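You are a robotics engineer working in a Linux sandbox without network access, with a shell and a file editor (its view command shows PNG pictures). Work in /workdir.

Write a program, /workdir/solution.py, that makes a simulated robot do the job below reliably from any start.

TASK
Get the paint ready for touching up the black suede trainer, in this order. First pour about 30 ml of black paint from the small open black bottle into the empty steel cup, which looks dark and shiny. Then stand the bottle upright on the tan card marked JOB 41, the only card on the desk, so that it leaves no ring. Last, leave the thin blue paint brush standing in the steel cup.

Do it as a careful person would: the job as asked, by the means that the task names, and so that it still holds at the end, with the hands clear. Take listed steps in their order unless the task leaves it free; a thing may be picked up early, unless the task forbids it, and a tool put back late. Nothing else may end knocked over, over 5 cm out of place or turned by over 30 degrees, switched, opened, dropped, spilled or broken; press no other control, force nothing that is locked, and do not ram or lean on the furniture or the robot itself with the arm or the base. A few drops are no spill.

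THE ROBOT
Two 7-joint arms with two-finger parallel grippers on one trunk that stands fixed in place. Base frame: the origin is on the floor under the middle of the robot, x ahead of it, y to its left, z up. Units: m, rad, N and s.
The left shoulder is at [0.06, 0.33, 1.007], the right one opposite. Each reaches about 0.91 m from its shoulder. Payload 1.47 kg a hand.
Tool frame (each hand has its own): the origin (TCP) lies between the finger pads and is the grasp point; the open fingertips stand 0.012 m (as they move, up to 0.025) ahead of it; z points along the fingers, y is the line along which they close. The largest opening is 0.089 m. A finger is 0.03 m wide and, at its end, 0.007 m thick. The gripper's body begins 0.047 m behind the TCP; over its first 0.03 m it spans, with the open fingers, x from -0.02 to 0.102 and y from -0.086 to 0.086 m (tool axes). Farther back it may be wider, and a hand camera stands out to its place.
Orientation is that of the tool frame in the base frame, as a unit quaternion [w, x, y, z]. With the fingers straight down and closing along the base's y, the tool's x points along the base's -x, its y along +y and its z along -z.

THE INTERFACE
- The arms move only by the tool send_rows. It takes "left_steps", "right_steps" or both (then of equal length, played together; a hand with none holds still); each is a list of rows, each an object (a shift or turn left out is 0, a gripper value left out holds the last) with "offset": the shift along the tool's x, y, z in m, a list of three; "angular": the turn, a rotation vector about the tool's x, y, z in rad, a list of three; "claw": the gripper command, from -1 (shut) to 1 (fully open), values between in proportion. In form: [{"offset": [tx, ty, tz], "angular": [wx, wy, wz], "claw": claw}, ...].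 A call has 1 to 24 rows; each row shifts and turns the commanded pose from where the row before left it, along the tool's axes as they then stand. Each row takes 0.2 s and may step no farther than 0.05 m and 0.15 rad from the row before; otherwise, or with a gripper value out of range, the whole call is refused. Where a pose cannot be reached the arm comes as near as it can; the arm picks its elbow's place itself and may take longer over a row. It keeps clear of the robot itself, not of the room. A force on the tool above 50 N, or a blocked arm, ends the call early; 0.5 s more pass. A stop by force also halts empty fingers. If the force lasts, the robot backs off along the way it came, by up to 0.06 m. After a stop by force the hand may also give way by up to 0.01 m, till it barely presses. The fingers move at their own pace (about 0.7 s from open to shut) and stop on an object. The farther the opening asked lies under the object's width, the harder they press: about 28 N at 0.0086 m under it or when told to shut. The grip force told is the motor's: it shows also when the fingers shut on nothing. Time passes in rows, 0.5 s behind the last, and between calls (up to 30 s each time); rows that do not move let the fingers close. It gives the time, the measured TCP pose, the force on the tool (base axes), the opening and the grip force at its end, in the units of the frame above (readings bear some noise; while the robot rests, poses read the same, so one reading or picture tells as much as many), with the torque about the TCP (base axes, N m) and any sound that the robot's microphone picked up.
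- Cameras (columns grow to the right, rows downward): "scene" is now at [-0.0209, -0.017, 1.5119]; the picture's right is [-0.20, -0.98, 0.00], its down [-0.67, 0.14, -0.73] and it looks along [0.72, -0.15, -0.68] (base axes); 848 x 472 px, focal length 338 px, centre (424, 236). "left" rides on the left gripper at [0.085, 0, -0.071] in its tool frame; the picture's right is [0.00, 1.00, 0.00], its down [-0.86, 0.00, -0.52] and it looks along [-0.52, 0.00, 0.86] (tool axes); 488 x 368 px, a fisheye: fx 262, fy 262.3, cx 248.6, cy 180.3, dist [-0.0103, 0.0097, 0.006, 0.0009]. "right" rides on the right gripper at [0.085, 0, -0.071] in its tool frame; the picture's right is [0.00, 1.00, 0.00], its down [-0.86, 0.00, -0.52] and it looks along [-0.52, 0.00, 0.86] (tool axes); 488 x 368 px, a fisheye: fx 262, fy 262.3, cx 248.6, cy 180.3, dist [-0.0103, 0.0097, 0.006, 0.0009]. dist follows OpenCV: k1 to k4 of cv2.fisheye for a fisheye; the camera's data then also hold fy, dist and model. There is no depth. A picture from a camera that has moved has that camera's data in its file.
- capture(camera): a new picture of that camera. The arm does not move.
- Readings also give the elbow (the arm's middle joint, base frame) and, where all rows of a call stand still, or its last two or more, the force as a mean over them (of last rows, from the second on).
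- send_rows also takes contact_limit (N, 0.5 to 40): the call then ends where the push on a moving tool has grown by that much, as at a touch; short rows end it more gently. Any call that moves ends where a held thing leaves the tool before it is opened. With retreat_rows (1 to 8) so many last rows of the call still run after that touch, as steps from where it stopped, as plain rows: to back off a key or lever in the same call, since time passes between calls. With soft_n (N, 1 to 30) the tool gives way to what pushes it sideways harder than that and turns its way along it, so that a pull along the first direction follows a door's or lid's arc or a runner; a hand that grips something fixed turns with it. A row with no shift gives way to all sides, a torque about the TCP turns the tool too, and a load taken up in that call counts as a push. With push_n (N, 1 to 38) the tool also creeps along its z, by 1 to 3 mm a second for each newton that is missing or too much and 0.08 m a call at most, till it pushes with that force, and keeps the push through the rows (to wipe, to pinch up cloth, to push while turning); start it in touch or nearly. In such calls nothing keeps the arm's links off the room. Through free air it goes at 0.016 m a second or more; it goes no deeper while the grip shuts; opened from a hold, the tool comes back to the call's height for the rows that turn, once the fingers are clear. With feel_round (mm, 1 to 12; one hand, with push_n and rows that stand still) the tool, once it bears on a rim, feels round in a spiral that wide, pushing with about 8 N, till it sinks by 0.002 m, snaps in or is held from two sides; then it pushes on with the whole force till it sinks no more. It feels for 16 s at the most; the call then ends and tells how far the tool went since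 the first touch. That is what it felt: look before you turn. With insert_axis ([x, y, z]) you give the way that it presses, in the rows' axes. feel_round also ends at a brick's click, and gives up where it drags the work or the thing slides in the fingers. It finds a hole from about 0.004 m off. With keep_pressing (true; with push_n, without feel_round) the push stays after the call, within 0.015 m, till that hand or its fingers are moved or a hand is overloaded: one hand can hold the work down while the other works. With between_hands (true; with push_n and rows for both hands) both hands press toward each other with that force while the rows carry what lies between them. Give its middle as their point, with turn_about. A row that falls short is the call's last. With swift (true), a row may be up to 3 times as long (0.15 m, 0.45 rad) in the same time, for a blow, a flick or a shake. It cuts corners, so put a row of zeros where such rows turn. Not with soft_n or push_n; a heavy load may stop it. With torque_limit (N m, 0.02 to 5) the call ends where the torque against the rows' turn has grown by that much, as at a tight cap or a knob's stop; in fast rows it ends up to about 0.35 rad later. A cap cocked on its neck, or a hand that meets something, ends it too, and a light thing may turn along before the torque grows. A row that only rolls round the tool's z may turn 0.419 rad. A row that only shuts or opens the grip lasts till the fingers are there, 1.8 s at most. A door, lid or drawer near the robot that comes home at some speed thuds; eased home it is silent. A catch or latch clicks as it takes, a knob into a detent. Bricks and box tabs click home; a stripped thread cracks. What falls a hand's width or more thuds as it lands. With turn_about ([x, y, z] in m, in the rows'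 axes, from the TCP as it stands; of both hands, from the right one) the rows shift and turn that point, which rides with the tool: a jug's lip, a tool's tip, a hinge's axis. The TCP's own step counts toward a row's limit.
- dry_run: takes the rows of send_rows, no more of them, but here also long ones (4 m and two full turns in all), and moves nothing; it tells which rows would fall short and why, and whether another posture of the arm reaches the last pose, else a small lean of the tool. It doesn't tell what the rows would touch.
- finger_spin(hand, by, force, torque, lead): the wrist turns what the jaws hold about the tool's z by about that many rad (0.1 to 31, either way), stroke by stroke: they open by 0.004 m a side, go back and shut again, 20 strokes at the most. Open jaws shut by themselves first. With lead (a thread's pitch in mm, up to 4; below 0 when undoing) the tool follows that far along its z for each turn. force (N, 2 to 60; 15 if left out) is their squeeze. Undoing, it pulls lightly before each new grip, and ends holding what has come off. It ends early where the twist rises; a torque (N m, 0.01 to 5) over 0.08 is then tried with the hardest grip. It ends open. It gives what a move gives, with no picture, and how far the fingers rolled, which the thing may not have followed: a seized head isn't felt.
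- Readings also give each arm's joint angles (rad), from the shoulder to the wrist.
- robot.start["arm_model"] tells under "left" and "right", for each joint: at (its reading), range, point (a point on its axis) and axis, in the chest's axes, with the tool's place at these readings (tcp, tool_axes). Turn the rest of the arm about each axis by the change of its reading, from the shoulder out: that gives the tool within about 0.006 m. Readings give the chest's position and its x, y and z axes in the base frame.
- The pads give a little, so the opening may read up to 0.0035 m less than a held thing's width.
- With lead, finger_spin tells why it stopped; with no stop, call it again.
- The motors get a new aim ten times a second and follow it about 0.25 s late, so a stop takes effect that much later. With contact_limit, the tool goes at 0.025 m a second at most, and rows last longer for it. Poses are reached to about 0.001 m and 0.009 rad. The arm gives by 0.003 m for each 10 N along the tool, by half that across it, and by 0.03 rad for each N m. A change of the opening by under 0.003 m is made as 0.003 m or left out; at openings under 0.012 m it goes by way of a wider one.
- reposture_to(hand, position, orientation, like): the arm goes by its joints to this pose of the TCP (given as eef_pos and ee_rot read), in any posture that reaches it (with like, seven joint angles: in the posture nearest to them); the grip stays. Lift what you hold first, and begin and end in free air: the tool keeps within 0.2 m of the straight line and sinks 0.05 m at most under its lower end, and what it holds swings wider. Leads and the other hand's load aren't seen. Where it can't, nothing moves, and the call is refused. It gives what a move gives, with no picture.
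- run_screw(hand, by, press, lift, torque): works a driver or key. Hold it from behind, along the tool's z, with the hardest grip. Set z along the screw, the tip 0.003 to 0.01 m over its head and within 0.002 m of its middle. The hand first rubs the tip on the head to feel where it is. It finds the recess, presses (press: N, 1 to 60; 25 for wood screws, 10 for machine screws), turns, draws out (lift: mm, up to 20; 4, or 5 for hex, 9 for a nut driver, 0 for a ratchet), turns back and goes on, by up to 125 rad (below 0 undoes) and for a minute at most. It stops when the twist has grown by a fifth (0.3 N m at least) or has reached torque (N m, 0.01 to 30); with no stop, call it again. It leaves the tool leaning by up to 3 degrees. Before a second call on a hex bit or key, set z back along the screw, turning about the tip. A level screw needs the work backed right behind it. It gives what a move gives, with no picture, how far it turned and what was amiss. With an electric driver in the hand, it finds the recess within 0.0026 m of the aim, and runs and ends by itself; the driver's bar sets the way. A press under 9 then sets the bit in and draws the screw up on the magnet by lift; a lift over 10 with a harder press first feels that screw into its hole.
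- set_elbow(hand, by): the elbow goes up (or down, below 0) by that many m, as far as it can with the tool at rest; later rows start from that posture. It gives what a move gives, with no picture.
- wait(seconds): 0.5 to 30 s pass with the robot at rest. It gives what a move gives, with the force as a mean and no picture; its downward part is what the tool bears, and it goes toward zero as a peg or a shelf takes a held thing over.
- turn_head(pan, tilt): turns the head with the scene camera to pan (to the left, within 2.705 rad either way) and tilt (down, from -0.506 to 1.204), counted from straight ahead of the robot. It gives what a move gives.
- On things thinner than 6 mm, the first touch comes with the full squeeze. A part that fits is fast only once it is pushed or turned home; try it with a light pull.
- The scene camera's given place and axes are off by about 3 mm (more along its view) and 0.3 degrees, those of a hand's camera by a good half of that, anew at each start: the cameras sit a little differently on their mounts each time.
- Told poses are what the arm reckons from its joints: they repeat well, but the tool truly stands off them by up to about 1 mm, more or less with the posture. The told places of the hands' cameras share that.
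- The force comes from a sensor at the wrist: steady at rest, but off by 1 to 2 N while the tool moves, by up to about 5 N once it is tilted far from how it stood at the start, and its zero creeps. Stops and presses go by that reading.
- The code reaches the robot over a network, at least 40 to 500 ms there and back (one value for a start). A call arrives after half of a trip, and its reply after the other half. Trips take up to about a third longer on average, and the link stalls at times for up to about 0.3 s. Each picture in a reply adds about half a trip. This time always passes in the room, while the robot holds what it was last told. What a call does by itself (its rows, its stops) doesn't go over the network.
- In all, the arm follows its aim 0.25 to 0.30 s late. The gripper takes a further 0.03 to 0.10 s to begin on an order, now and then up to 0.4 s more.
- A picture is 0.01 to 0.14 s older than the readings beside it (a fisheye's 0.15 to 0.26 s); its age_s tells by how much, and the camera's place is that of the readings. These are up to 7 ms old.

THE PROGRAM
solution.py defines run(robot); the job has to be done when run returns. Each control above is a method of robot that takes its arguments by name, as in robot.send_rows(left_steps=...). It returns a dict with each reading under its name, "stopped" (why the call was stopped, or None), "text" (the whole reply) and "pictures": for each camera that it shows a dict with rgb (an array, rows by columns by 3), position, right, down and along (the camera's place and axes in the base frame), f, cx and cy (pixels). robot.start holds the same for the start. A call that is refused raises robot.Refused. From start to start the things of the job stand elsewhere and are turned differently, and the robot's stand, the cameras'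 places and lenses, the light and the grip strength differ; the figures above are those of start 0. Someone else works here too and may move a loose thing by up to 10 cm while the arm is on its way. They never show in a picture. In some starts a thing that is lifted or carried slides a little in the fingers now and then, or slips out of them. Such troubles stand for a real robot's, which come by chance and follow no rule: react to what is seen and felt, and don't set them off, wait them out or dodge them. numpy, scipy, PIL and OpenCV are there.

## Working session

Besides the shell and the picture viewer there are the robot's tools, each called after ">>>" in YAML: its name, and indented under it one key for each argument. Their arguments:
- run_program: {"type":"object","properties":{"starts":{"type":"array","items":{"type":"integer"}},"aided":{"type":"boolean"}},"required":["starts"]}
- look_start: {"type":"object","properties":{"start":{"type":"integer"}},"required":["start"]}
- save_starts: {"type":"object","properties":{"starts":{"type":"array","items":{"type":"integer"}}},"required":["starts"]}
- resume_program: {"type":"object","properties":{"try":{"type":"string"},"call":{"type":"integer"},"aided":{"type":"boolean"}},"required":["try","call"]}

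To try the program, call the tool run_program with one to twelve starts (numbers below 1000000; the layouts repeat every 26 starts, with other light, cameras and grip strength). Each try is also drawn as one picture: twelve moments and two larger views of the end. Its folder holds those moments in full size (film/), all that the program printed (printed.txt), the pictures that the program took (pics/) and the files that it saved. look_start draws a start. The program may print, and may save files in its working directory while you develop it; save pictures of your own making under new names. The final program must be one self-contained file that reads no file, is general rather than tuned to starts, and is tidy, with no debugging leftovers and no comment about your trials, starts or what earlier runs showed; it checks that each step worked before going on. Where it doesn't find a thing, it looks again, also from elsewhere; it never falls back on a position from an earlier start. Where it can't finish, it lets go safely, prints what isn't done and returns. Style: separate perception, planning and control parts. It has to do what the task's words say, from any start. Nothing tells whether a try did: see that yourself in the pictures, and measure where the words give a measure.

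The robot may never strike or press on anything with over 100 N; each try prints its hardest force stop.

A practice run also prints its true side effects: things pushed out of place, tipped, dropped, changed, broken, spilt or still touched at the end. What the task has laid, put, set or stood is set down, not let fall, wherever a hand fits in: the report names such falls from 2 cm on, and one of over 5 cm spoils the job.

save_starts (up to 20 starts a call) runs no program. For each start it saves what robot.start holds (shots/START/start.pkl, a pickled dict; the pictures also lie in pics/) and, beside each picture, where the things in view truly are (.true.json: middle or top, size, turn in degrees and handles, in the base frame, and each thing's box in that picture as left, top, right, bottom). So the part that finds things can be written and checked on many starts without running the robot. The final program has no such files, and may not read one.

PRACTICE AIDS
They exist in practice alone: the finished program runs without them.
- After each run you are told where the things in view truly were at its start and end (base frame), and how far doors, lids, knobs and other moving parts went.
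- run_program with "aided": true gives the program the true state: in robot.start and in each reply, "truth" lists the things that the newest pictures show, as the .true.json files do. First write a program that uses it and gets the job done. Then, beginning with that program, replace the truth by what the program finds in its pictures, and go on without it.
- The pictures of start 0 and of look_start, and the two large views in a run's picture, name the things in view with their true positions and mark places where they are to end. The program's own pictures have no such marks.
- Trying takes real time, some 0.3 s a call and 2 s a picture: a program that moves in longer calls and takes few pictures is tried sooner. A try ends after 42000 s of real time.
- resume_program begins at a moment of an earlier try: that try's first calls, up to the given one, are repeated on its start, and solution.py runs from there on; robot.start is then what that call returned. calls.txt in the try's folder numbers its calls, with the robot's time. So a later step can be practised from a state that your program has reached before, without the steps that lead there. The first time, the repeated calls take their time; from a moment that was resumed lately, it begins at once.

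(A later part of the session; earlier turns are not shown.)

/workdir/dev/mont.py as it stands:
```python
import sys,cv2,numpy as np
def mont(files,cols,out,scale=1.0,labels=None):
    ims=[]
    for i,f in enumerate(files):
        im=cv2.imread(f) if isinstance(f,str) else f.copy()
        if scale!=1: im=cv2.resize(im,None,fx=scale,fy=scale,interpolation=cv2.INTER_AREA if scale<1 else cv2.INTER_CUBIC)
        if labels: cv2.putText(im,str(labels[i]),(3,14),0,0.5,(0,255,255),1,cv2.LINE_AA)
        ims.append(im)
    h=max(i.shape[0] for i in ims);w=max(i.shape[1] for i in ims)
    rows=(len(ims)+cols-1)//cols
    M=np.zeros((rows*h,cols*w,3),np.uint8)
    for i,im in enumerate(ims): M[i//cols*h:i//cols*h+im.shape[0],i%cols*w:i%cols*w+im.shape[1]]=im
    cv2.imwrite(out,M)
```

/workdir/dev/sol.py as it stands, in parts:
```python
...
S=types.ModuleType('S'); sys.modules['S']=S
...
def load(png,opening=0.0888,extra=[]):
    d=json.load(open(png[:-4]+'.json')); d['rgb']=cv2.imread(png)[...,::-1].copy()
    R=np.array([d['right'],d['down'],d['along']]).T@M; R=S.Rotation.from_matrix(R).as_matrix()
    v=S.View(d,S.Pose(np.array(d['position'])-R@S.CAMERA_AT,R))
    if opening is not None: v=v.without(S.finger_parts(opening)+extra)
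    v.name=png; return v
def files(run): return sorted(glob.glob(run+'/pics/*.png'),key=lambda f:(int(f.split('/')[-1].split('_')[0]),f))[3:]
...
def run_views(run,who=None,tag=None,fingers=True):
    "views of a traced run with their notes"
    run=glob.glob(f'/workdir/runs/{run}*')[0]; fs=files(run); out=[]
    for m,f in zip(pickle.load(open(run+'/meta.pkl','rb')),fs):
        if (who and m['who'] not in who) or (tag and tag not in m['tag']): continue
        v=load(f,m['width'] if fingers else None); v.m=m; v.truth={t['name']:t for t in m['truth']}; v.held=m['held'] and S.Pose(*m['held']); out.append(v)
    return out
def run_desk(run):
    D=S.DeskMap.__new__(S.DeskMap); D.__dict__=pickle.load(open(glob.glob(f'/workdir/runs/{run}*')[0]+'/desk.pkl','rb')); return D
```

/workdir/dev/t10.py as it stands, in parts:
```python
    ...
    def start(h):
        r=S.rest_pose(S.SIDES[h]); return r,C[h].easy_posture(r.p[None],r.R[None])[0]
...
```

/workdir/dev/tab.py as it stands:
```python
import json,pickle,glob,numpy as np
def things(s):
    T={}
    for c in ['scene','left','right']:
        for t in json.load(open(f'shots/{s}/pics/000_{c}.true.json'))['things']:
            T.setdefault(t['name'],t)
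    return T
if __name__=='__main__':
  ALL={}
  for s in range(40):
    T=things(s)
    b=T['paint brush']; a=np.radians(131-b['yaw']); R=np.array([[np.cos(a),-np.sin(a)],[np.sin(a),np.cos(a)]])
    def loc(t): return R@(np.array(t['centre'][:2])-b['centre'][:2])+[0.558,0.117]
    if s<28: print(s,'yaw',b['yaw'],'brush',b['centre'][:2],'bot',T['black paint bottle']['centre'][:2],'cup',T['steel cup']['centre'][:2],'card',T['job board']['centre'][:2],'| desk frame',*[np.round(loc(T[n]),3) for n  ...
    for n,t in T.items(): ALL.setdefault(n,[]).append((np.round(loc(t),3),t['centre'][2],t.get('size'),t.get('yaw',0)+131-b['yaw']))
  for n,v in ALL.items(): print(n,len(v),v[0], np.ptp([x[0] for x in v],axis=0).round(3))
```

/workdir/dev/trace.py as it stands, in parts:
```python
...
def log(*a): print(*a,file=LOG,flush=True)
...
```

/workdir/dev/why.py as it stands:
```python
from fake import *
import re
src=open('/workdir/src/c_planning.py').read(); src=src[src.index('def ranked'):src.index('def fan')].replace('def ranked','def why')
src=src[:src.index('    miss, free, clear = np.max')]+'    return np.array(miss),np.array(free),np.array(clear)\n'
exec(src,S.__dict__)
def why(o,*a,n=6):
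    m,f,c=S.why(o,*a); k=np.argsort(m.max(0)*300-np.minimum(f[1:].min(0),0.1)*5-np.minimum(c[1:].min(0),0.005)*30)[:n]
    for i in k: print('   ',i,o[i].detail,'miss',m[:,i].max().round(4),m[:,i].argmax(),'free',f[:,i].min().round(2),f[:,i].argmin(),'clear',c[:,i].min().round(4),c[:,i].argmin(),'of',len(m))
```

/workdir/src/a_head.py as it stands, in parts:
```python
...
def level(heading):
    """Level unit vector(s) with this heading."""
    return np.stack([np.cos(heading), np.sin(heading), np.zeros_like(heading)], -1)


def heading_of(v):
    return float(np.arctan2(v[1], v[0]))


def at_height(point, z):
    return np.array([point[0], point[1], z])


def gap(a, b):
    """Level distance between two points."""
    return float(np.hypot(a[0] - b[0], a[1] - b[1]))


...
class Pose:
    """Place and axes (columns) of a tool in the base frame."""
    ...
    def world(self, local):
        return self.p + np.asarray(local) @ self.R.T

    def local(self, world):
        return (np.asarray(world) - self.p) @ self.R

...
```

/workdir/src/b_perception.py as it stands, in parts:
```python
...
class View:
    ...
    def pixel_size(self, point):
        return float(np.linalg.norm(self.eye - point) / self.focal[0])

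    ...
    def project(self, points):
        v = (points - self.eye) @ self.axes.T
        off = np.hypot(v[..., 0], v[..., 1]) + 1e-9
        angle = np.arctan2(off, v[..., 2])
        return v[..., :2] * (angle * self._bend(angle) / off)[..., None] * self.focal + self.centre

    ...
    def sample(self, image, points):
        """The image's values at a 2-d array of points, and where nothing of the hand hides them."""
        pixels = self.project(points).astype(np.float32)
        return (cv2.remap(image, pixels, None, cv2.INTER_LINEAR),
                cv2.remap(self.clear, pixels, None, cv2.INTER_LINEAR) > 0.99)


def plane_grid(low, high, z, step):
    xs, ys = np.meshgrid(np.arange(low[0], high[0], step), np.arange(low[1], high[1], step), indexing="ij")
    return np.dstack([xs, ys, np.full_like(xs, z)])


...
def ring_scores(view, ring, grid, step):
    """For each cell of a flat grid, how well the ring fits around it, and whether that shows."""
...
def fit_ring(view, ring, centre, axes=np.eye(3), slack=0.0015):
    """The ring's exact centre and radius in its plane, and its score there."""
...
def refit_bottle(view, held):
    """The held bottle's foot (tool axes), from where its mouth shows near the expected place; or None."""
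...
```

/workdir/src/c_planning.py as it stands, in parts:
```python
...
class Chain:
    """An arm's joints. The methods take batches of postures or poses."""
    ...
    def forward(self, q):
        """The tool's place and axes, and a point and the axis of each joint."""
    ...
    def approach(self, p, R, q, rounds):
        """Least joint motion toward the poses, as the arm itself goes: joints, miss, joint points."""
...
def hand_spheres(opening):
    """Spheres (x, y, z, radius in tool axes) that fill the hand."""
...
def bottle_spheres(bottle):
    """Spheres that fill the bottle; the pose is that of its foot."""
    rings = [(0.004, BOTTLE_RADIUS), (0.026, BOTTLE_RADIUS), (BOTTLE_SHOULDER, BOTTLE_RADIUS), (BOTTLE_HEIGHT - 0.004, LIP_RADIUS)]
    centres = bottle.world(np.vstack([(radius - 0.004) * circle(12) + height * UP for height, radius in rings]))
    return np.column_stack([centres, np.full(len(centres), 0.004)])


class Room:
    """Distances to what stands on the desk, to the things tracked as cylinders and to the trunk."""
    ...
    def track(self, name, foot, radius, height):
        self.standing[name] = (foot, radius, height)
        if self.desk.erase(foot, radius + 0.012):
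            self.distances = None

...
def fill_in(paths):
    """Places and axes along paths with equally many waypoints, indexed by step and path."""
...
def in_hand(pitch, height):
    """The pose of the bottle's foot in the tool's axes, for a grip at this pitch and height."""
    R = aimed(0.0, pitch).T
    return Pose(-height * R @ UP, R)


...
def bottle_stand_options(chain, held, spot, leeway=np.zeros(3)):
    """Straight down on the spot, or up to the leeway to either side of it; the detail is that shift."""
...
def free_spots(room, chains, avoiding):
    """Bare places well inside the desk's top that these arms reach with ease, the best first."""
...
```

View /workdir/dev/m.png

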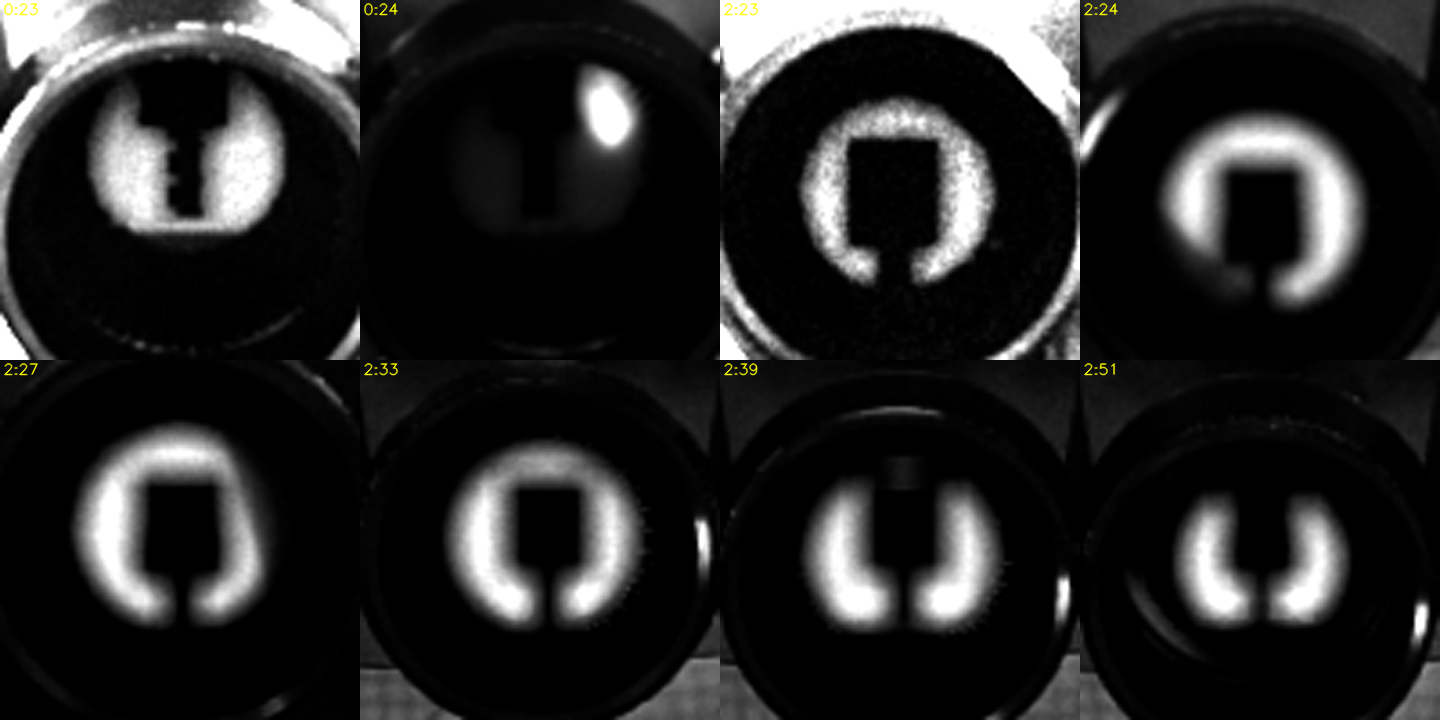

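```bash
cd /workdir; python3 - <<'P'
import sys; sys.path.insert(0,'dev')
from sol import *
from mont import mont
ims=[];lab=[]
V=[v for v in run_views('010_start2',fingers=False) if v.m['tag'] and v.m['tag'].split()[1] in('over','near','up6','t6')]
for v in V:
    c=v.project(v.m['cup']+0.092*S.UP).astype(int); h=int(0.032/v.pixel_size(v.m['cup']+0.092*S.UP))
    im=np.pad(v.rgb,((150,150),(150,150),(0,0)))[c[1]+150-h:c[1]+150+h,c[0]+150-h:c[0]+150+h]
    ims.append(cv2.resize((255*(im/255)**0.7).astype(np.uint8)[...,::-1],(340,340),interpolation=cv2.INTER_CUBIC)); lab.append(v.m['tag'])
ims.insert(0,ims[0]*0); lab.insert(0,'')
mont(ims,4,'dev/m.png',1,lab)
P
```

```text
(no output)
```

View /workdir/dev/m.png

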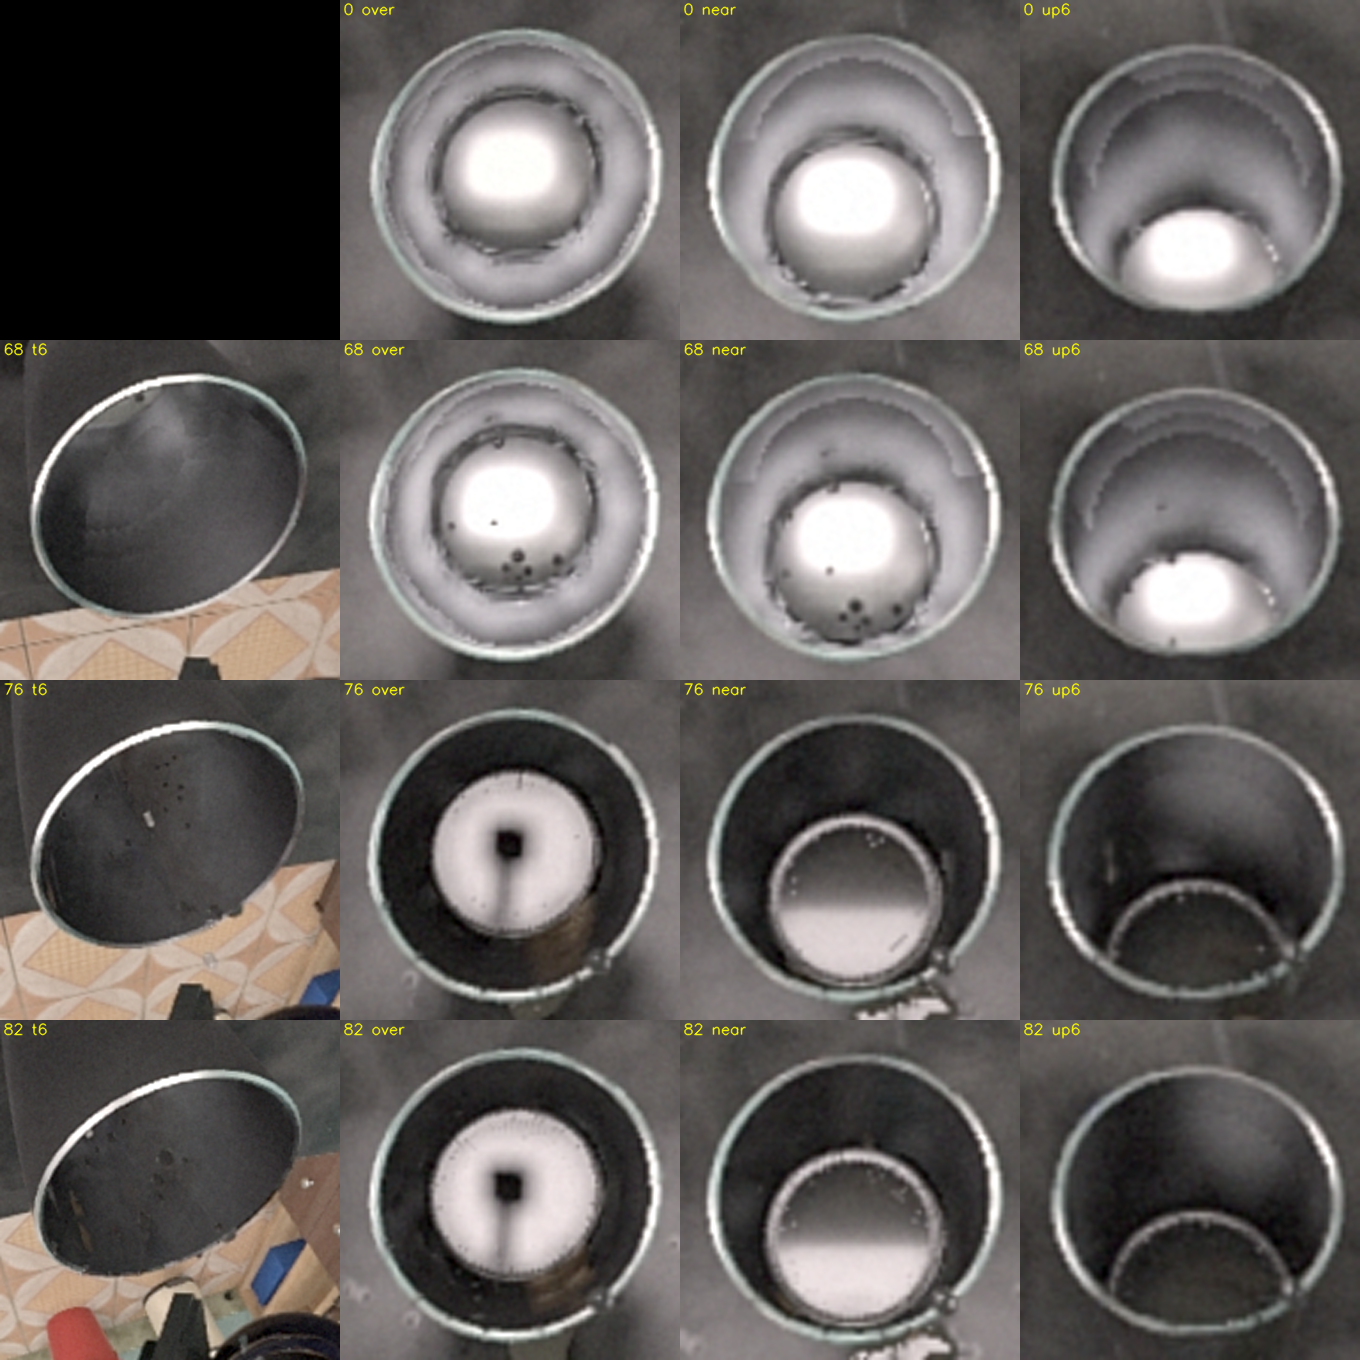

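```bash
cd /workdir; python3 - <<'P'
import sys; sys.path.insert(0,'dev')
from sol import *
from mont import mont
from tab import things
c0=S.at_height(things(7)['steel cup']['centre'],0.792)
ims=[];lab=[]
for f in files('runs/006_start7'):
    if 'right' not in f: continue
    v=load(f,None); off=S.gap(v.eye,c0); H=v.eye[2]-c0[2]
    if off>0.6*H or H>0.25: continue
    c=v.project(c0).astype(int); h=int(0.034/v.pixel_size(c0))
    im=np.pad(v.rgb,((150,150),(150,150),(0,0)))[c[1]+150-h:c[1]+150+h,c[0]+150-h:c[0]+150+h]
    ims.append(cv2.resize((255*(im/255)**0.7).astype(np.uint8)[...,::-1],(280,280),interpolation=cv2.INTER_CUBIC)); lab.append(f"{f.split('/')[-1][:3]} off{off*1000:.0f} H{H*1000:.0f}")
print(len(ims)); mont(ims[:15],5,'dev/m.png',1,lab)
P
```

```text
6
```

View /workdir/dev/m.png

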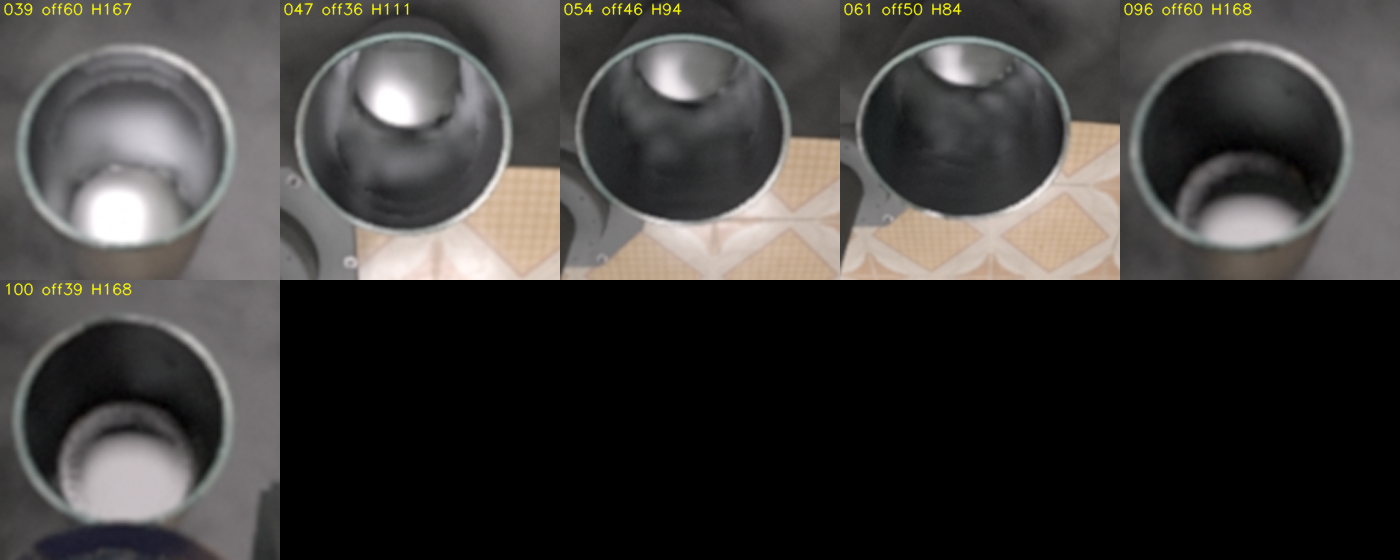

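```bash
cd /workdir; sed -n 40,80p runs/010_start0/log.txt | cut -c1-200; python3 - <<'P'
import sys; sys.path.insert(0,'dev')
from why import *
D=run_desk('010_start0'); V=run_views('010_start0'); v=V[-1]
st=pickle.load(open('shots/0/start.pkl','rb')); C={h:S.Chain(st['arm_model'][h],np.array(st['chest position'])) for h in S.SIDES}
room=S.Room(D); T=things(0); room.track('cup',v.m['cup'],0.027,0.092)
import re
l=[x for x in open('runs/010_start0/log.txt') if ' l send_rows' in x][-1]
q=np.array(re.search(r'q\[(.*?)\]',l).group(1).split(),float); p,R,_,_=C['left'].forward(q[None]); start=(S.Pose(p[0],R[0]),q)
held=S.refit_bottle(v,S.Pose(v.tool.local(S.at_height(v.truth['black paint bottle']['centre'],0.7)),v.tool.R.T)); print(held)
sph=np.vstack([S.hand_spheres(0.07),S.bottle_spheres(held)])
from itertools import islice
for sp in islice(S.free_spots(room,C.values(),[(np.array(T['job board']['centre']),0.06)]),3):
    print(sp); why(S.bottle_stand_options(C['left'],held,sp),C['left'],room,sph,start,['bottle'],n=3)
P
```

```text
   find_brush Brush(butt=array([0.6218, 0.0462, 0.7106]), way=array([-0.6571,  0.7538,  0.    ]))
76.2 l send_rows p[0.3796 0.4503 1.0995] w0.0699 F[0.12, 0.62, 0.53] q[ 0.04 -0.94 -0.31  2.55 -0.29  1.    0.08] 
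   ranked (31, 55, 4.9)
  DRY True {'stopped': None, 'every row is in reach': ''}
79.9 l send_rows p[0.5479 0.3854 0.9804] w0.0699 F[-0.8, 0.4, 1.2] q[ 0.92 -0.53 -1.12  2.54 -0.07  0.24 -0.65] 
82.6 l send_rows p[0.5486 0.3851 0.8312] w0.0699 F[-0.7, 0.4, 1.2] q[ 1.64 -0.61 -1.92  2.62 -0.03 -0.23 -0.89] 
  VIEW 21 left pick_bottle  black paint bottle[0.544, 0.384, 0.737]t0 steel cup[0.73, -0.335, 0.746]t0 paint brush[0.558, 0.117, 0.712]t22
   find_ring [0.5452 0.3839 0.7006]
84.6 l send_rows p[0.5454 0.3847 0.8204] w0.0699 F[-0.5, 0.1, 0.9] q[ 1.67 -0.63 -1.96  2.63 -0.03 -0.26 -0.9 ] 
88.6 l send_rows p[0.5454 0.3839 0.7424] w0.0699 F[-0.5, 0.3, 1.1] q[ 1.92 -0.85 -2.25  2.56 -0.04 -0.45 -1.04] 
  VIEW 22 left pick_bottle  black paint bottle[0.544, 0.384, 0.737]t0 steel cup[0.73, -0.335, 0.746]t0 paint brush[0.558, 0.117, 0.712]t22
   refit_bottle [ -1.6   0.8 -41.8]
90.6 l send_rows p[0.5454 0.384  0.7426] w0.0476 F[-0.46, 0.38, 1.12] q[ 1.92 -0.85 -2.24  2.56 -0.04 -0.45 -1.04] 
  VIEW 23 left pick_bottle  black paint bottle[0.544, 0.384, 0.737]t0 steel cup[0.73, -0.335, 0.746]t0 paint brush[0.558, 0.117, 0.712]t22
   refit_bottle [ -1.5   0.4 -41.5]
94.3 l send_rows p[0.5445 0.3835 0.7578] w0.0476 F[-0.7, 0.6, 0.2] q[ 1.88 -0.8  -2.2   2.58 -0.03 -0.43 -1.01] 
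98.6 l send_rows p[0.5456 0.3838 0.9005] w0.0476 F[-0.4, 0.3, 0.1] q[ 1.26 -0.53 -1.52  2.63 -0.04 -0.03 -0.78] 
   ranked (0, 21, None)
   ranked (32, 33, 4.9)
   ranked (0, 21, None)
   ranked (30, 33, 4.37)
   ranked (0, 21, None)
   ranked (33, 33, 4.84)
   ranked (0, 21, None)
   ranked (33, 33, 4.67)
   ranked (0, 21, None)
   ranked (28, 33, 4.82)
   ranked (0, 21, None)
   ranked (33, 33, 4.58)
   ranked (0, 21, None)
   ranked (33, 33, 4.87)
   ranked (0, 21, None)
   ranked (31, 33, 4.9)
TROUBLE there is no free spot that both hands reach ['run', 'run', 'pour', 'hold_bottle', 'pass_bottle']
Pose(p=array([-0.041 ,  0.0005,  0.0426]), R=array([[ 0.6717, -0.2919,  0.6809],
       [-0.3971, -0.9178, -0.0018],
       [ 0.6255, -0.2692, -0.7323]]))
[ 0.4925 -0.1975  0.7006]
    16 [0. 0. 0.] miss 0.0001 13 free 0.43 7 clear -0.06 25 of 39
    17 [0. 0. 0.] miss 0.0005 12 free 0.42 7 clear -0.06 21 of 39
    18 [0. 0. 0.] miss 0.0007 15 free 0.42 6 clear -0.06 19 of 39
[ 0.4925 -0.2275  0.7006]
    17 [0. 0. 0.] miss 0.0003 12 free 0.43 6 clear -0.06 22 of 40
    16 [0. 0. 0.] miss 0.0004 12 free 0.43 7 clear -0.06 26 of 40
    18 [0. 0. 0.] miss 0.0006 11 free 0.42 6 clear -0.06 20 of 40
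[ 0.5225 -0.2325  0.7006]
    19 [0. 0. 0.] miss 0.0001 11 free 0.44 6 clear -0.06 22 of 41
    20 [0. 0. 0.] miss 0.0005 10 free 0.44 6 clear -0.06 20 of 41
    18 [0. 0. 0.] miss 0.0009 11 free 0.44 6 clear -0.0598 26 of 41
```

```bash
cd /workdir; python3 - <<'P'
import sys,glob,os; sys.path.insert(0,'dev')
from sol import *
from mont import mont
ims=[];lab=[]
Ds=[(r,run_desk(r)) for r in ['009_start0','010_start0','010_start2']]
for r,D in Ds:
    h=D.height[::-1,::-1]; im=cv2.applyColorMap((np.clip(h/0.3,0,1)*255).astype(np.uint8),cv2.COLORMAP_JET); im[~D.seen[::-1,::-1]&(h==0)]=0; ims.append(im); lab.append(r)
    lab_,n=S.ndimage.label(D.height>0.1)
    for k in range(1,n+1):
        c=D.grid[lab_==k]
        if c[:,0].mean()<0.6: print(r,len(c),c.min(0)[:2],c.max(0)[:2],D.height[lab_==k].max())
mont(ims,3,'dev/m.png',1.6,lab)
P
```

```text
009_start0 32 [ 0.5775 -0.1325] [ 0.6075 -0.1025] 0.11
010_start0 37 [ 0.5775 -0.1325] [ 0.6075 -0.0975] 0.11
010_start2 5 [ 0.5325 -0.0325] [ 0.5475 -0.0275] 0.105
010_start2 34 [0.5425 0.0525] [0.5675 0.0875] 0.11
```

View /workdir/dev/m.png

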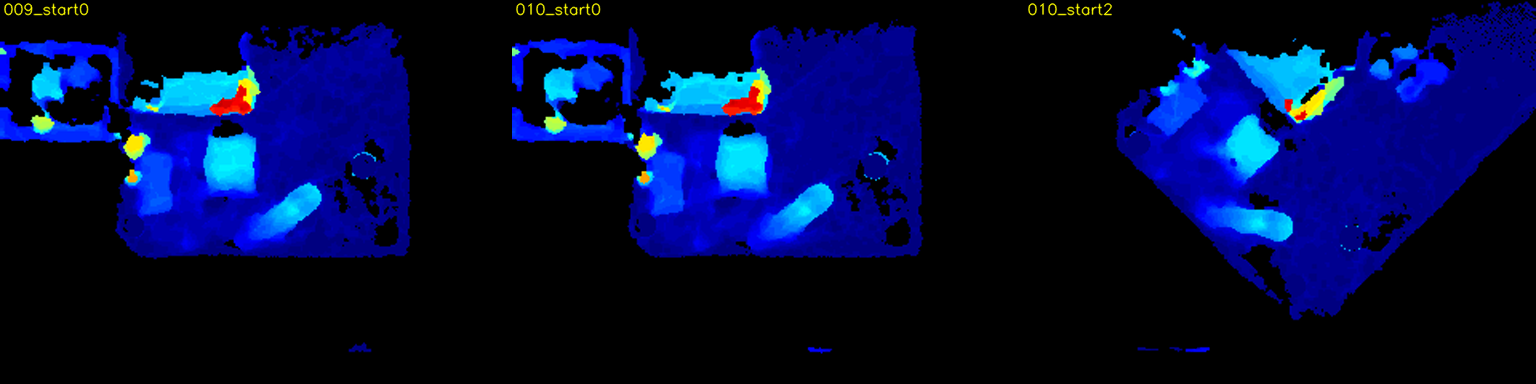

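```bash
cd /workdir; python3 - <<'P'
import sys; sys.path.insert(0,'dev')
from why import *
D=run_desk('010_start0'); V=run_views('010_start0'); v=V[-1]
st=pickle.load(open('shots/0/start.pkl','rb')); C={h:S.Chain(st['arm_model'][h],np.array(st['chest position'])) for h in S.SIDES}
room=S.Room(D); T=things(0); room.track('cup',v.m['cup'],0.027,0.092)
for q in (np.array([1.26,-0.53,-1.52,2.63,-0.04,-0.03,-0.78]),):
  c=C['left']; p,R,_,_=c.forward(q[None]); held=S.in_hand(np.radians(47),0.042)
  o=S.bottle_stand_options(c,held,np.array([0.4925,-0.1975,0.7]))[16]
  pl,ax=S.fill_in([[S.Pose(p[0],R[0])]+o.poses]); q=q[None]
  for k,(p,R) in enumerate(zip(pl,ax)):
    q,e,j=c.approach(p,R,q,4)
    if k%3==0: print(k,p[0].round(2),q[0].round(2),'elbow',j[0,3].round(2),'wrist',j[0,4].round(2))
P
grep -n " l send_rows" runs/009_start0/log.txt | sed -n 14,22p | cut -c1-160
```

```text
0 [0.55 0.39 0.9 ] [ 1.26 -0.53 -1.52  2.63 -0.04 -0.03 -0.78] elbow [0.07 0.49 1.26] wrist [0.33 0.42 1.04]
3 [0.54 0.33 0.9 ] [ 1.33 -0.42 -1.42  2.7   0.04 -0.15 -0.65] elbow [0.08 0.45 1.28] wrist [0.32 0.37 1.04]
6 [0.53 0.27 0.9 ] [ 1.42 -0.29 -1.33  2.73  0.14 -0.25 -0.51] elbow [0.1  0.41 1.29] wrist [0.32 0.31 1.03]
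9 [0.53 0.21 0.9 ] [ 1.54 -0.15 -1.25  2.72  0.25 -0.3  -0.37] elbow [0.11 0.36 1.3 ] wrist [0.31 0.26 1.03]
12 [0.52 0.15 0.9 ] [ 1.64  0.01 -1.17  2.67  0.37 -0.3  -0.23] elbow [0.11 0.3  1.3 ] wrist [0.31 0.2  1.03]
15 [0.52 0.09 0.9 ] [ 1.76  0.17 -1.12  2.58  0.52 -0.25 -0.14] elbow [0.09 0.25 1.29] wrist [0.3  0.15 1.03]
18 [0.51 0.04 0.9 ] [ 1.87  0.36 -1.12  2.46  0.64 -0.15 -0.04] elbow [0.07 0.2  1.27] wrist [0.3  0.09 1.03]
21 [ 0.51 -0.02  0.9 ] [ 1.95  0.56 -1.14  2.32  0.7  -0.01  0.09] elbow [0.04 0.15 1.24] wrist [0.29 0.04 1.03]
24 [ 0.5  -0.08  0.9 ] [ 1.99  0.75 -1.17  2.15  0.72  0.15  0.24] elbow [0.02 0.11 1.21] wrist [ 0.29 -0.02  1.03]
27 [ 0.5  -0.14  0.9 ] [ 1.99  0.91 -1.19  1.96  0.71  0.3   0.39] elbow [0.01 0.09 1.17] wrist [ 0.29 -0.07  1.03]
30 [ 0.49 -0.2   0.9 ] [ 1.94  1.05 -1.2   1.74  0.67  0.46  0.55] elbow [0.01 0.07 1.14] wrist [ 0.29 -0.13  1.04]
33 [ 0.49 -0.2   0.84] [ 1.9   1.12 -1.1   1.74  0.73  0.37  0.56] elbow [0.02 0.06 1.11] wrist [ 0.29 -0.12  0.98]
36 [ 0.49 -0.2   0.78] [ 1.84  1.21 -1.01  1.71  0.77  0.28  0.58] elbow [0.03 0.04 1.08] wrist [ 0.29 -0.12  0.92]
49:82.2 l send_rows p[0.544  0.3853 0.7417] w0.0699 F[0.1, 0.4, 1.3] q[ 2.17 -0.78 -2.37  2.6   0.12 -0.72 -0.79] 
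52:84.2 l send_rows p[0.5439 0.3854 0.7418] w0.0468 F[0.07, 0.51, 1.32] q[ 2.17 -0.78 -2.37  2.6   0.12 -0.72 -0.79] 
55:87.9 l send_rows p[0.5441 0.3838 0.7569] w0.0468 F[0.0, 0.6, 0.1] q[ 2.14 -0.72 -2.33  2.62  0.13 -0.68 -0.77] 
56:92.2 l send_rows p[0.5436 0.3844 0.9009] w0.0468 F[0.0, 0.4, 0.0] q[ 1.23 -0.29 -1.41  2.7   0.02 -0.22 -0.44] 
75:98.2 l send_rows p[0.519  0.096  0.8991] w0.0468 F[-0.4, 0.6, 0.3] q[ 1.42  0.08 -0.99  2.62 -0.18 -0.28  0.21] 
76:102.3 l send_rows p[ 0.4921 -0.1916  0.9003] w0.0468 F[-1.1, 0.4, -0.1] q[ 1.08  0.47 -0.24  1.99 -0.26 -0.05  0.41] 
79:106.8 l send_rows p[ 0.4924 -0.1914  0.7578] w0.0468 F[-0.6, 0.6, 0.0] q[ 1.14  0.83 -0.31  1.92 -0.19 -0.33  0.45] 
80:110.2 l send_rows p[ 0.4926 -0.192   0.7431] w0.0468 F[-0.8, 0.3, -0.2] q[ 1.17  0.88 -0.38  1.89 -0.31 -0.35  0.61] 
81:111.8 l send_rows p[ 0.4928 -0.1918  0.7421] w0.0468 F[-0.9, 0.3, 1.1] q[ 1.17  0.89 -0.38  1.89 -0.31 -0.36  0.61] stopped in row 4 (left hand): the force o
```

```bash
cd /workdir; cat > dev/t15.py <<'P'
import sys; sys.path.insert(0,'/workdir/dev')
from sol import *
from mont import mont
from tab import things
def rim(v,c0):
    c,r,s=S.fit_ring(v,S.CUP_RIM,c0); c,r,s=S.fit_ring(v,S.CUP_RIM,c)
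    return c,r,s
def unroll(v,c,r0,r1,half=np.radians(110),step=0.0005):
    "inner wall unrolled: rows = depth below rim, columns = angle from the far side"
    far=S.heading_of(c-v.eye); d=np.arange(-0.005,0.1,step); a=far+np.linspace(half,-half,160)
    P=c+(r0+(r1-r0)*d/0.087)[:,None,None]*S.level(a)[None]-d[:,None,None]*S.UP
    im,cl=v.sample(v.rgb,P); return im,d
if __name__=='__main__':
    V=[(v,v.m['cup']+0.092*S.UP,v.m['tag']) for v in run_views('010_start2',fingers=False) if v.m['tag'] and v.m['tag'].split()[1] in('over','near','up6') and v.m['tag'][:2]!='68']
    V+=[(load(f'runs/006_start7/pics/{n}_right.png',None),S.at_height(things(7)['steel cup']['centre'],0.792),n) for n in('039','096','100')]
    ims=[];lab=[]
    for v,c0,t in V:
        c,r,s=rim(v,c0); print(t,c,round(r*1000,2),round(s,2))
        im,d=unroll(v,c,0.0255,0.0195); im=(255*(im/255)**0.6).astype(np.uint8)[...,::-1].copy()
        for k in range(10,210,20): im[k,:6]=(0,255,0)
        ims.append(im); lab.append(t)
    mont(ims,6,'dev/m.png',1.6,lab)
P
python3 dev/t15.py
```

```text
0 over [ 0.506  -0.2257  0.7912] 26.18 0.9
0 near [ 0.5058 -0.2258  0.7912] 26.18 0.83
0 up6 [ 0.5059 -0.2255  0.7912] 26.09 0.8
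76 over [ 0.5057 -0.2256  0.7912] 26.17 0.96
76 near [ 0.5058 -0.2258  0.7912] 26.18 0.96
76 up6 [ 0.5059 -0.2257  0.7912] 26.23 0.96
82 over [ 0.5058 -0.2257  0.7912] 26.21 0.96
82 near [ 0.5058 -0.2257  0.7912] 26.18 0.96
82 up6 [ 0.5059 -0.2258  0.7912] 26.2 0.95
039 [ 0.5093 -0.3389  0.792 ] 25.29 0.67
096 [ 0.5093 -0.3383  0.792 ] 25.27 0.76
100 [ 0.5107 -0.3382  0.792 ] 25.35 0.66
```

View /workdir/dev/m.png

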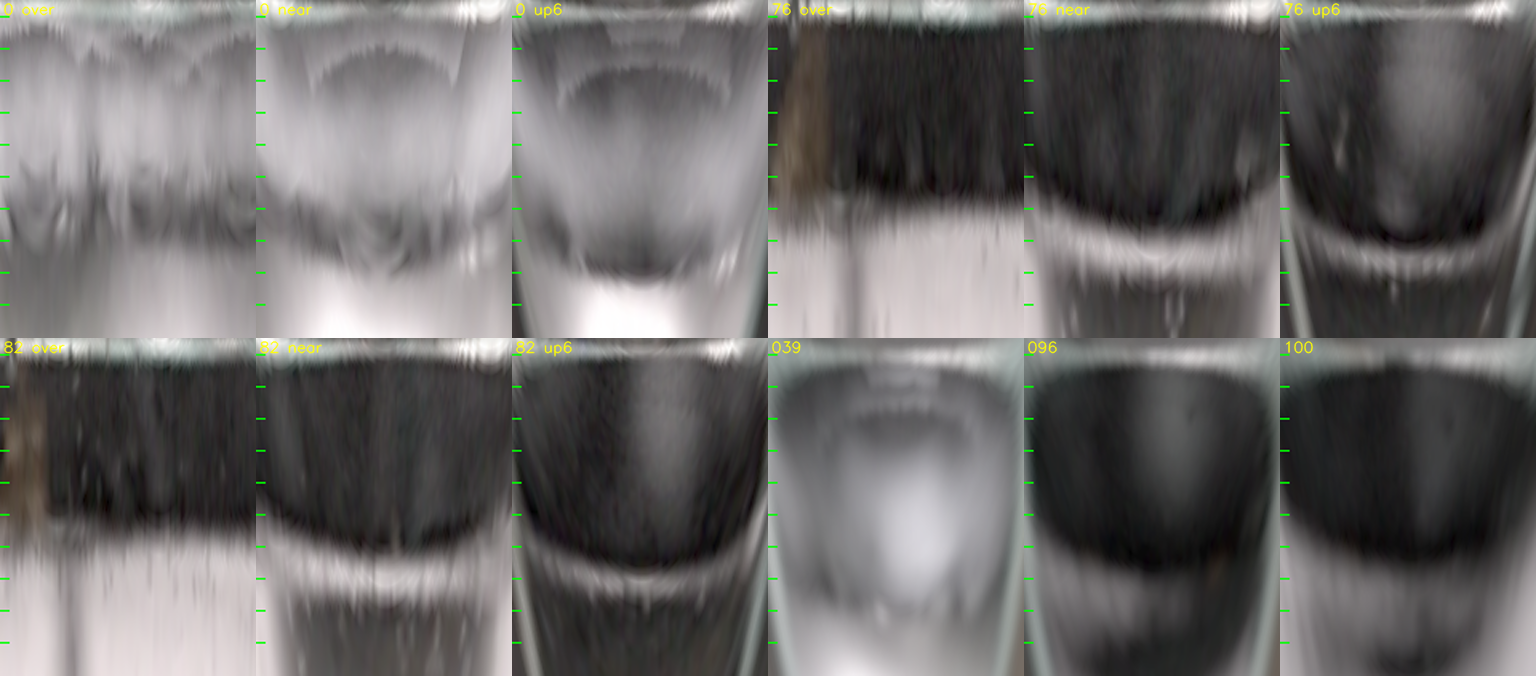

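```bash
cd /workdir; cat > dev/t16.py <<'P'
from t15 import *
print({(tuple(things(s)['steel cup']['size']),tuple(things(s)['black paint bottle']['size'])) for s in range(40) if 'steel cup' in things(s) and 'black paint bottle' in things(s)})
V=[(v,v.m['cup']+0.092*S.UP,v.m['tag']) for v in run_views('010_start2',fingers=False) if v.m['tag'] and v.m['tag'].split()[1] in('over','near','up6') and v.m['tag'][:2]!='68']
V+=[(load(f'runs/006_start7/pics/{n}_right.png',None),S.at_height(things(7)['steel cup']['centre'],0.792),n) for n in('039','096','100')]
for v,c0,t in V:
    c,r,s=rim(v,c0); far=S.heading_of(c-v.eye); sp=S.level(far+np.linspace(-2.0,2.0,60))
    lin=(cv2.GaussianBlur(v.rgb.mean(2),(0,0),0.5)/255)**1.0
    ds=np.arange(0.04,0.1,0.00025); rs=np.arange(0.018,0.026,0.0001); sc=np.zeros((len(ds),len(rs))); w=0.8*v.pixel_size(c-0.07*S.UP)
    for j,rr in enumerate(rs):
        P=lambda k:c+(rr+k)*sp[None]-ds[:,None,None]*S.UP
        Q=P(0); th=v.eye+(Q-v.eye)*((c[2]-v.eye[2])/(Q[...,2:]-v.eye[2])); vis=np.linalg.norm((th-c)[...,:2],axis=-1)<0.0235
        a=v.sample(lin,P(-w))[0]; b=v.sample(lin,P(w))[0]
        sc[:,j]=(np.tanh((a-b)/0.3)*vis).sum(1)/np.maximum(vis.sum(1),20)
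    i,j=np.unravel_index(sc.argmax(),sc.shape); print(t,'depth',round(ds[i]*1000,1),'r',round(rs[j]*1000,1),sc.max().round(2),'| depth at r=22,23,24:',[round(ds[sc[:,k].argmax()]*1000,1) for k in (40,50,60)],'H',round((v.eye[2]-c[2])*1000),'off',round(S.gap(v.eye,c)*1000))
P
cd dev; python3 t16.py 2>&1 | tail -14; cd ..; python3 dev/t16.py
```

```text
Traceback (most recent call last):
  File "/workdir/dev/t16.py", line 2, in <module>
    print({(tuple(things(s)['steel cup']['size']),tuple(things(s)['black paint bottle']['size'])) for s in range(40) if 'steel cup' in things(s) and 'black paint bottle' in things(s)})
                                                                                                                                       ~~~~~~^^^
  File "/workdir/dev/tab.py", line 5, in things
    for t in json.load(open(f'shots/{s}/pics/000_{c}.true.json'))['things']:
                       ~~~~^^^^^^^^^^^^^^^^^^^^^^^^^^^^^^^^^^^^^
FileNotFoundError: [Errno 2] No such file or directory: 'shots/0/pics/000_scene.true.json'
{((0.054, 0.052, 0.092), (0.048, 0.048, 0.074))}
0 over depth 51.5 r 18.0 0.29 | depth at r=22,23,24: [np.float64(94.3), np.float64(99.8), np.float64(40.0)] H 148 off 1
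0 near depth 69.0 r 18.0 0.43 | depth at r=22,23,24: [np.float64(89.8), np.float64(97.3), np.float64(99.8)] H 164 off 24
0 up6 depth 98.3 r 24.4 0.6 | depth at r=22,23,24: [np.float64(90.0), np.float64(93.0), np.float64(97.0)] H 174 off 64
76 over depth 40.0 r 18.5 0.71 | depth at r=22,23,24: [np.float64(74.5), np.float64(84.5), np.float64(94.3)] H 149 off 2
76 near depth 86.5 r 24.0 0.66 | depth at r=22,23,24: [np.float64(74.8), np.float64(80.8), np.float64(86.5)] H 164 off 24
76 up6 depth 85.5 r 24.6 0.48 | depth at r=22,23,24: [np.float64(76.5), np.float64(81.0), np.float64(83.5)] H 175 off 65
82 over depth 40.0 r 19.0 0.74 | depth at r=22,23,24: [np.float64(68.3), np.float64(78.0), np.float64(87.5)] H 149 off 1
82 near depth 79.8 r 23.9 0.7 | depth at r=22,23,24: [np.float64(67.8), np.float64(74.0), np.float64(79.8)] H 163 off 24
82 up6 depth 79.5 r 24.6 0.49 | depth at r=22,23,24: [np.float64(70.3), np.float64(74.0), np.float64(78.0)] H 174 off 64
039 depth 97.8 r 18.0 0.31 | depth at r=22,23,24: [np.float64(99.8), np.float64(99.8), np.float64(40.2)] H 167 off 60
096 depth 78.3 r 23.7 0.21 | depth at r=22,23,24: [np.float64(72.0), np.float64(75.5), np.float64(79.3)] H 168 off 60
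100 depth 72.8 r 22.2 0.32 | depth at r=22,23,24: [np.float64(71.0), np.float64(76.8), np.float64(81.8)] H 168 off 41
```

```bash
cd /workdir; cat > dev/t17.py <<'P'
from t15 import *
def vrem(t,rin=0.0225,floor=0.003,sh=(0.051,0.062)):
    h=np.arange(floor,0.074,0.0002); r=np.interp(h,sh,[rin,0.015]); x=np.clip((0.015-(0.074-h)/np.tan(t))/r,-1,1)
    return float((r*r*(np.arccos(x)-x*np.sqrt(1-x*x))).sum()*0.0002*1e6)
if __name__=='__main__':
  for rin in (0.0215,0.0225): print(rin,[(t,round(vrem(np.radians(t),rin),1)) for t in (40,50,55,60,65,68,71,74,77,80,83,86,90,95,100)])
  def mouth_of(v,held):
    best=None
    for slide in (0,0.007,0.014,0.021):
        mouth,axes=v.tool.world(held.world((S.BOTTLE_HEIGHT-slide)*S.UP)),v.tool.R@held.R
        grid=mouth+S.plane_grid([-0.045]*2,[0.045]*2,0.0,0.001)@axes.T
        sc=S.ring_scores(v,S.BOTTLE_MOUTH,grid,0.001)[0]
        f=S.fit_ring(v,S.BOTTLE_MOUTH,grid[np.unravel_index(sc.argmax(),sc.shape)],axes,0.001)
        g=S.fit_ring(v,S.MOUTH_EDGE,f[0],axes,0.002)
        if best is None or f[2]>best[0]: best=(f[2],g[2],v.eye+(g[0]-v.eye)*S.MOUTH_RADIUS/g[1])
    return best
  for run in ['010_start2','009_start0']:
   for v in run_views(run,fingers=False):
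    if v.held is None or 'black paint bottle' not in v.truth or v.m['n'] in(29,32,38,44,50,53,56,59,62): continue
    s1,s2,m=mouth_of(v,v.held); T=v.truth['black paint bottle']; ax=v.tool.R@v.held.R[:,2]
    print(v.m['n'],v.m['tag'],round(s1,2),round(s2,2),((v.tool.local(m)-v.held.p)@v.held.R*1000).round(1),'tilt',T['tilt'],'nominal',round(np.degrees(np.arccos(ax[2]))))
P
python3 dev/t17.py
```

```text
0.0215 [(40, 79.1), (50, 72.0), (55, 67.1), (60, 60.7), (65, 52.0), (68, 46.0), (71, 40.1), (74, 34.2), (77, 28.4), (80, 22.9), (83, 17.7), (86, 12.9), (90, 7.2), (95, 1.9), (100, 0.3)]
0.0225 [(40, 85.9), (50, 78.2), (55, 72.8), (60, 65.7), (65, 56.3), (68, 50.0), (71, 43.7), (74, 37.6), (77, 31.6), (80, 25.8), (83, 20.3), (86, 15.2), (90, 9.1), (95, 3.1), (100, 0.6)]
24  0.85 0.86 [-0.8 -0.7 73.2] tilt 1 nominal 0
28  0.7 0.76 [-0.3 -0.9 62.4] tilt 0 nominal 0
30 0 over 0.64 0.67 [-0.2 -1.  62.3] tilt 40 nominal 40
31 0 near 0.7 0.85 [-0.2 -1.1 61.7] tilt 25 nominal 25
33 0 up6 0.74 0.79 [-0.3 -1.  62.3] tilt 0 nominal 0
34 68 t2 0.68 0.42 [ 1.8 -4.7 59.9] tilt 65 nominal 68
35 68 t6 0.61 0.4 [ 1.8 -4.7 60.3] tilt 65 nominal 68
36 68 over 0.58 0.64 [ 1.9 -4.3 58.4] tilt 37 nominal 40
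37 68 near 0.63 0.79 [ 1.2 -3.8 60.6] tilt 22 nominal 25
39 68 up6 0.69 0.78 [ 1.  -3.3 62.1] tilt 4 nominal 0
40 76 t2 0.62 0.41 [ 0.8 -4.3 66.8] tilt 71 nominal 76
41 76 t6 0.56 0.51 [ 0.9 -4.4 66.6] tilt 71 nominal 76
42 76 over 0.61 0.63 [ 1.6 -4.3 61.4] tilt 35 nominal 40
43 76 near 0.63 0.8 [ 2.  -5.  58.7] tilt 20 nominal 25
45 76 up6 0.66 0.78 [ 1.6 -4.5 61. ] tilt 6 nominal 0
46 82 t2 0.59 0.39 [ 3.2 -5.3 60.5] tilt 77 nominal 82
47 82 t6 0.58 0.46 [ 2.9 -5.2 61.4] tilt 77 nominal 82
48 82 over 0.64 0.65 [ 1.7 -4.4 61. ] tilt 35 nominal 40
49 82 near 0.61 0.81 [ 2.  -5.1 58.7] tilt 20 nominal 25
51 82 up6 0.64 0.79 [ 1.6 -4.5 60.9] tilt 6 nominal 0
52  0.73 0.74 [ 3.1 -7.1 58. ] tilt 9 nominal 0
54  0.64 0.69 [ 3.2 -7.3 57.9] tilt 9 nominal 0
55  0.69 0.64 [ 4.3 -9.1 64.2] tilt 11 nominal 0
57  0.68 0.55 [ 4.  -8.8 56.2] tilt 11 nominal 0
58  0.7 0.6 [ 4.1 -8.9 61.2] tilt 11 nominal 0
60  0.54 0.22 [ 3.7 -8.4 64.6] tilt 16 nominal 0
61  0.54 0.02 [-16.2  26.2  82.8] tilt 18 nominal 0
63  0.39 0.09 [ -1.7 -19.7  48.7] tilt 18 nominal 0
24  0.77 0.62 [-0.2 -0.3 75.2] tilt 0 nominal 0
```

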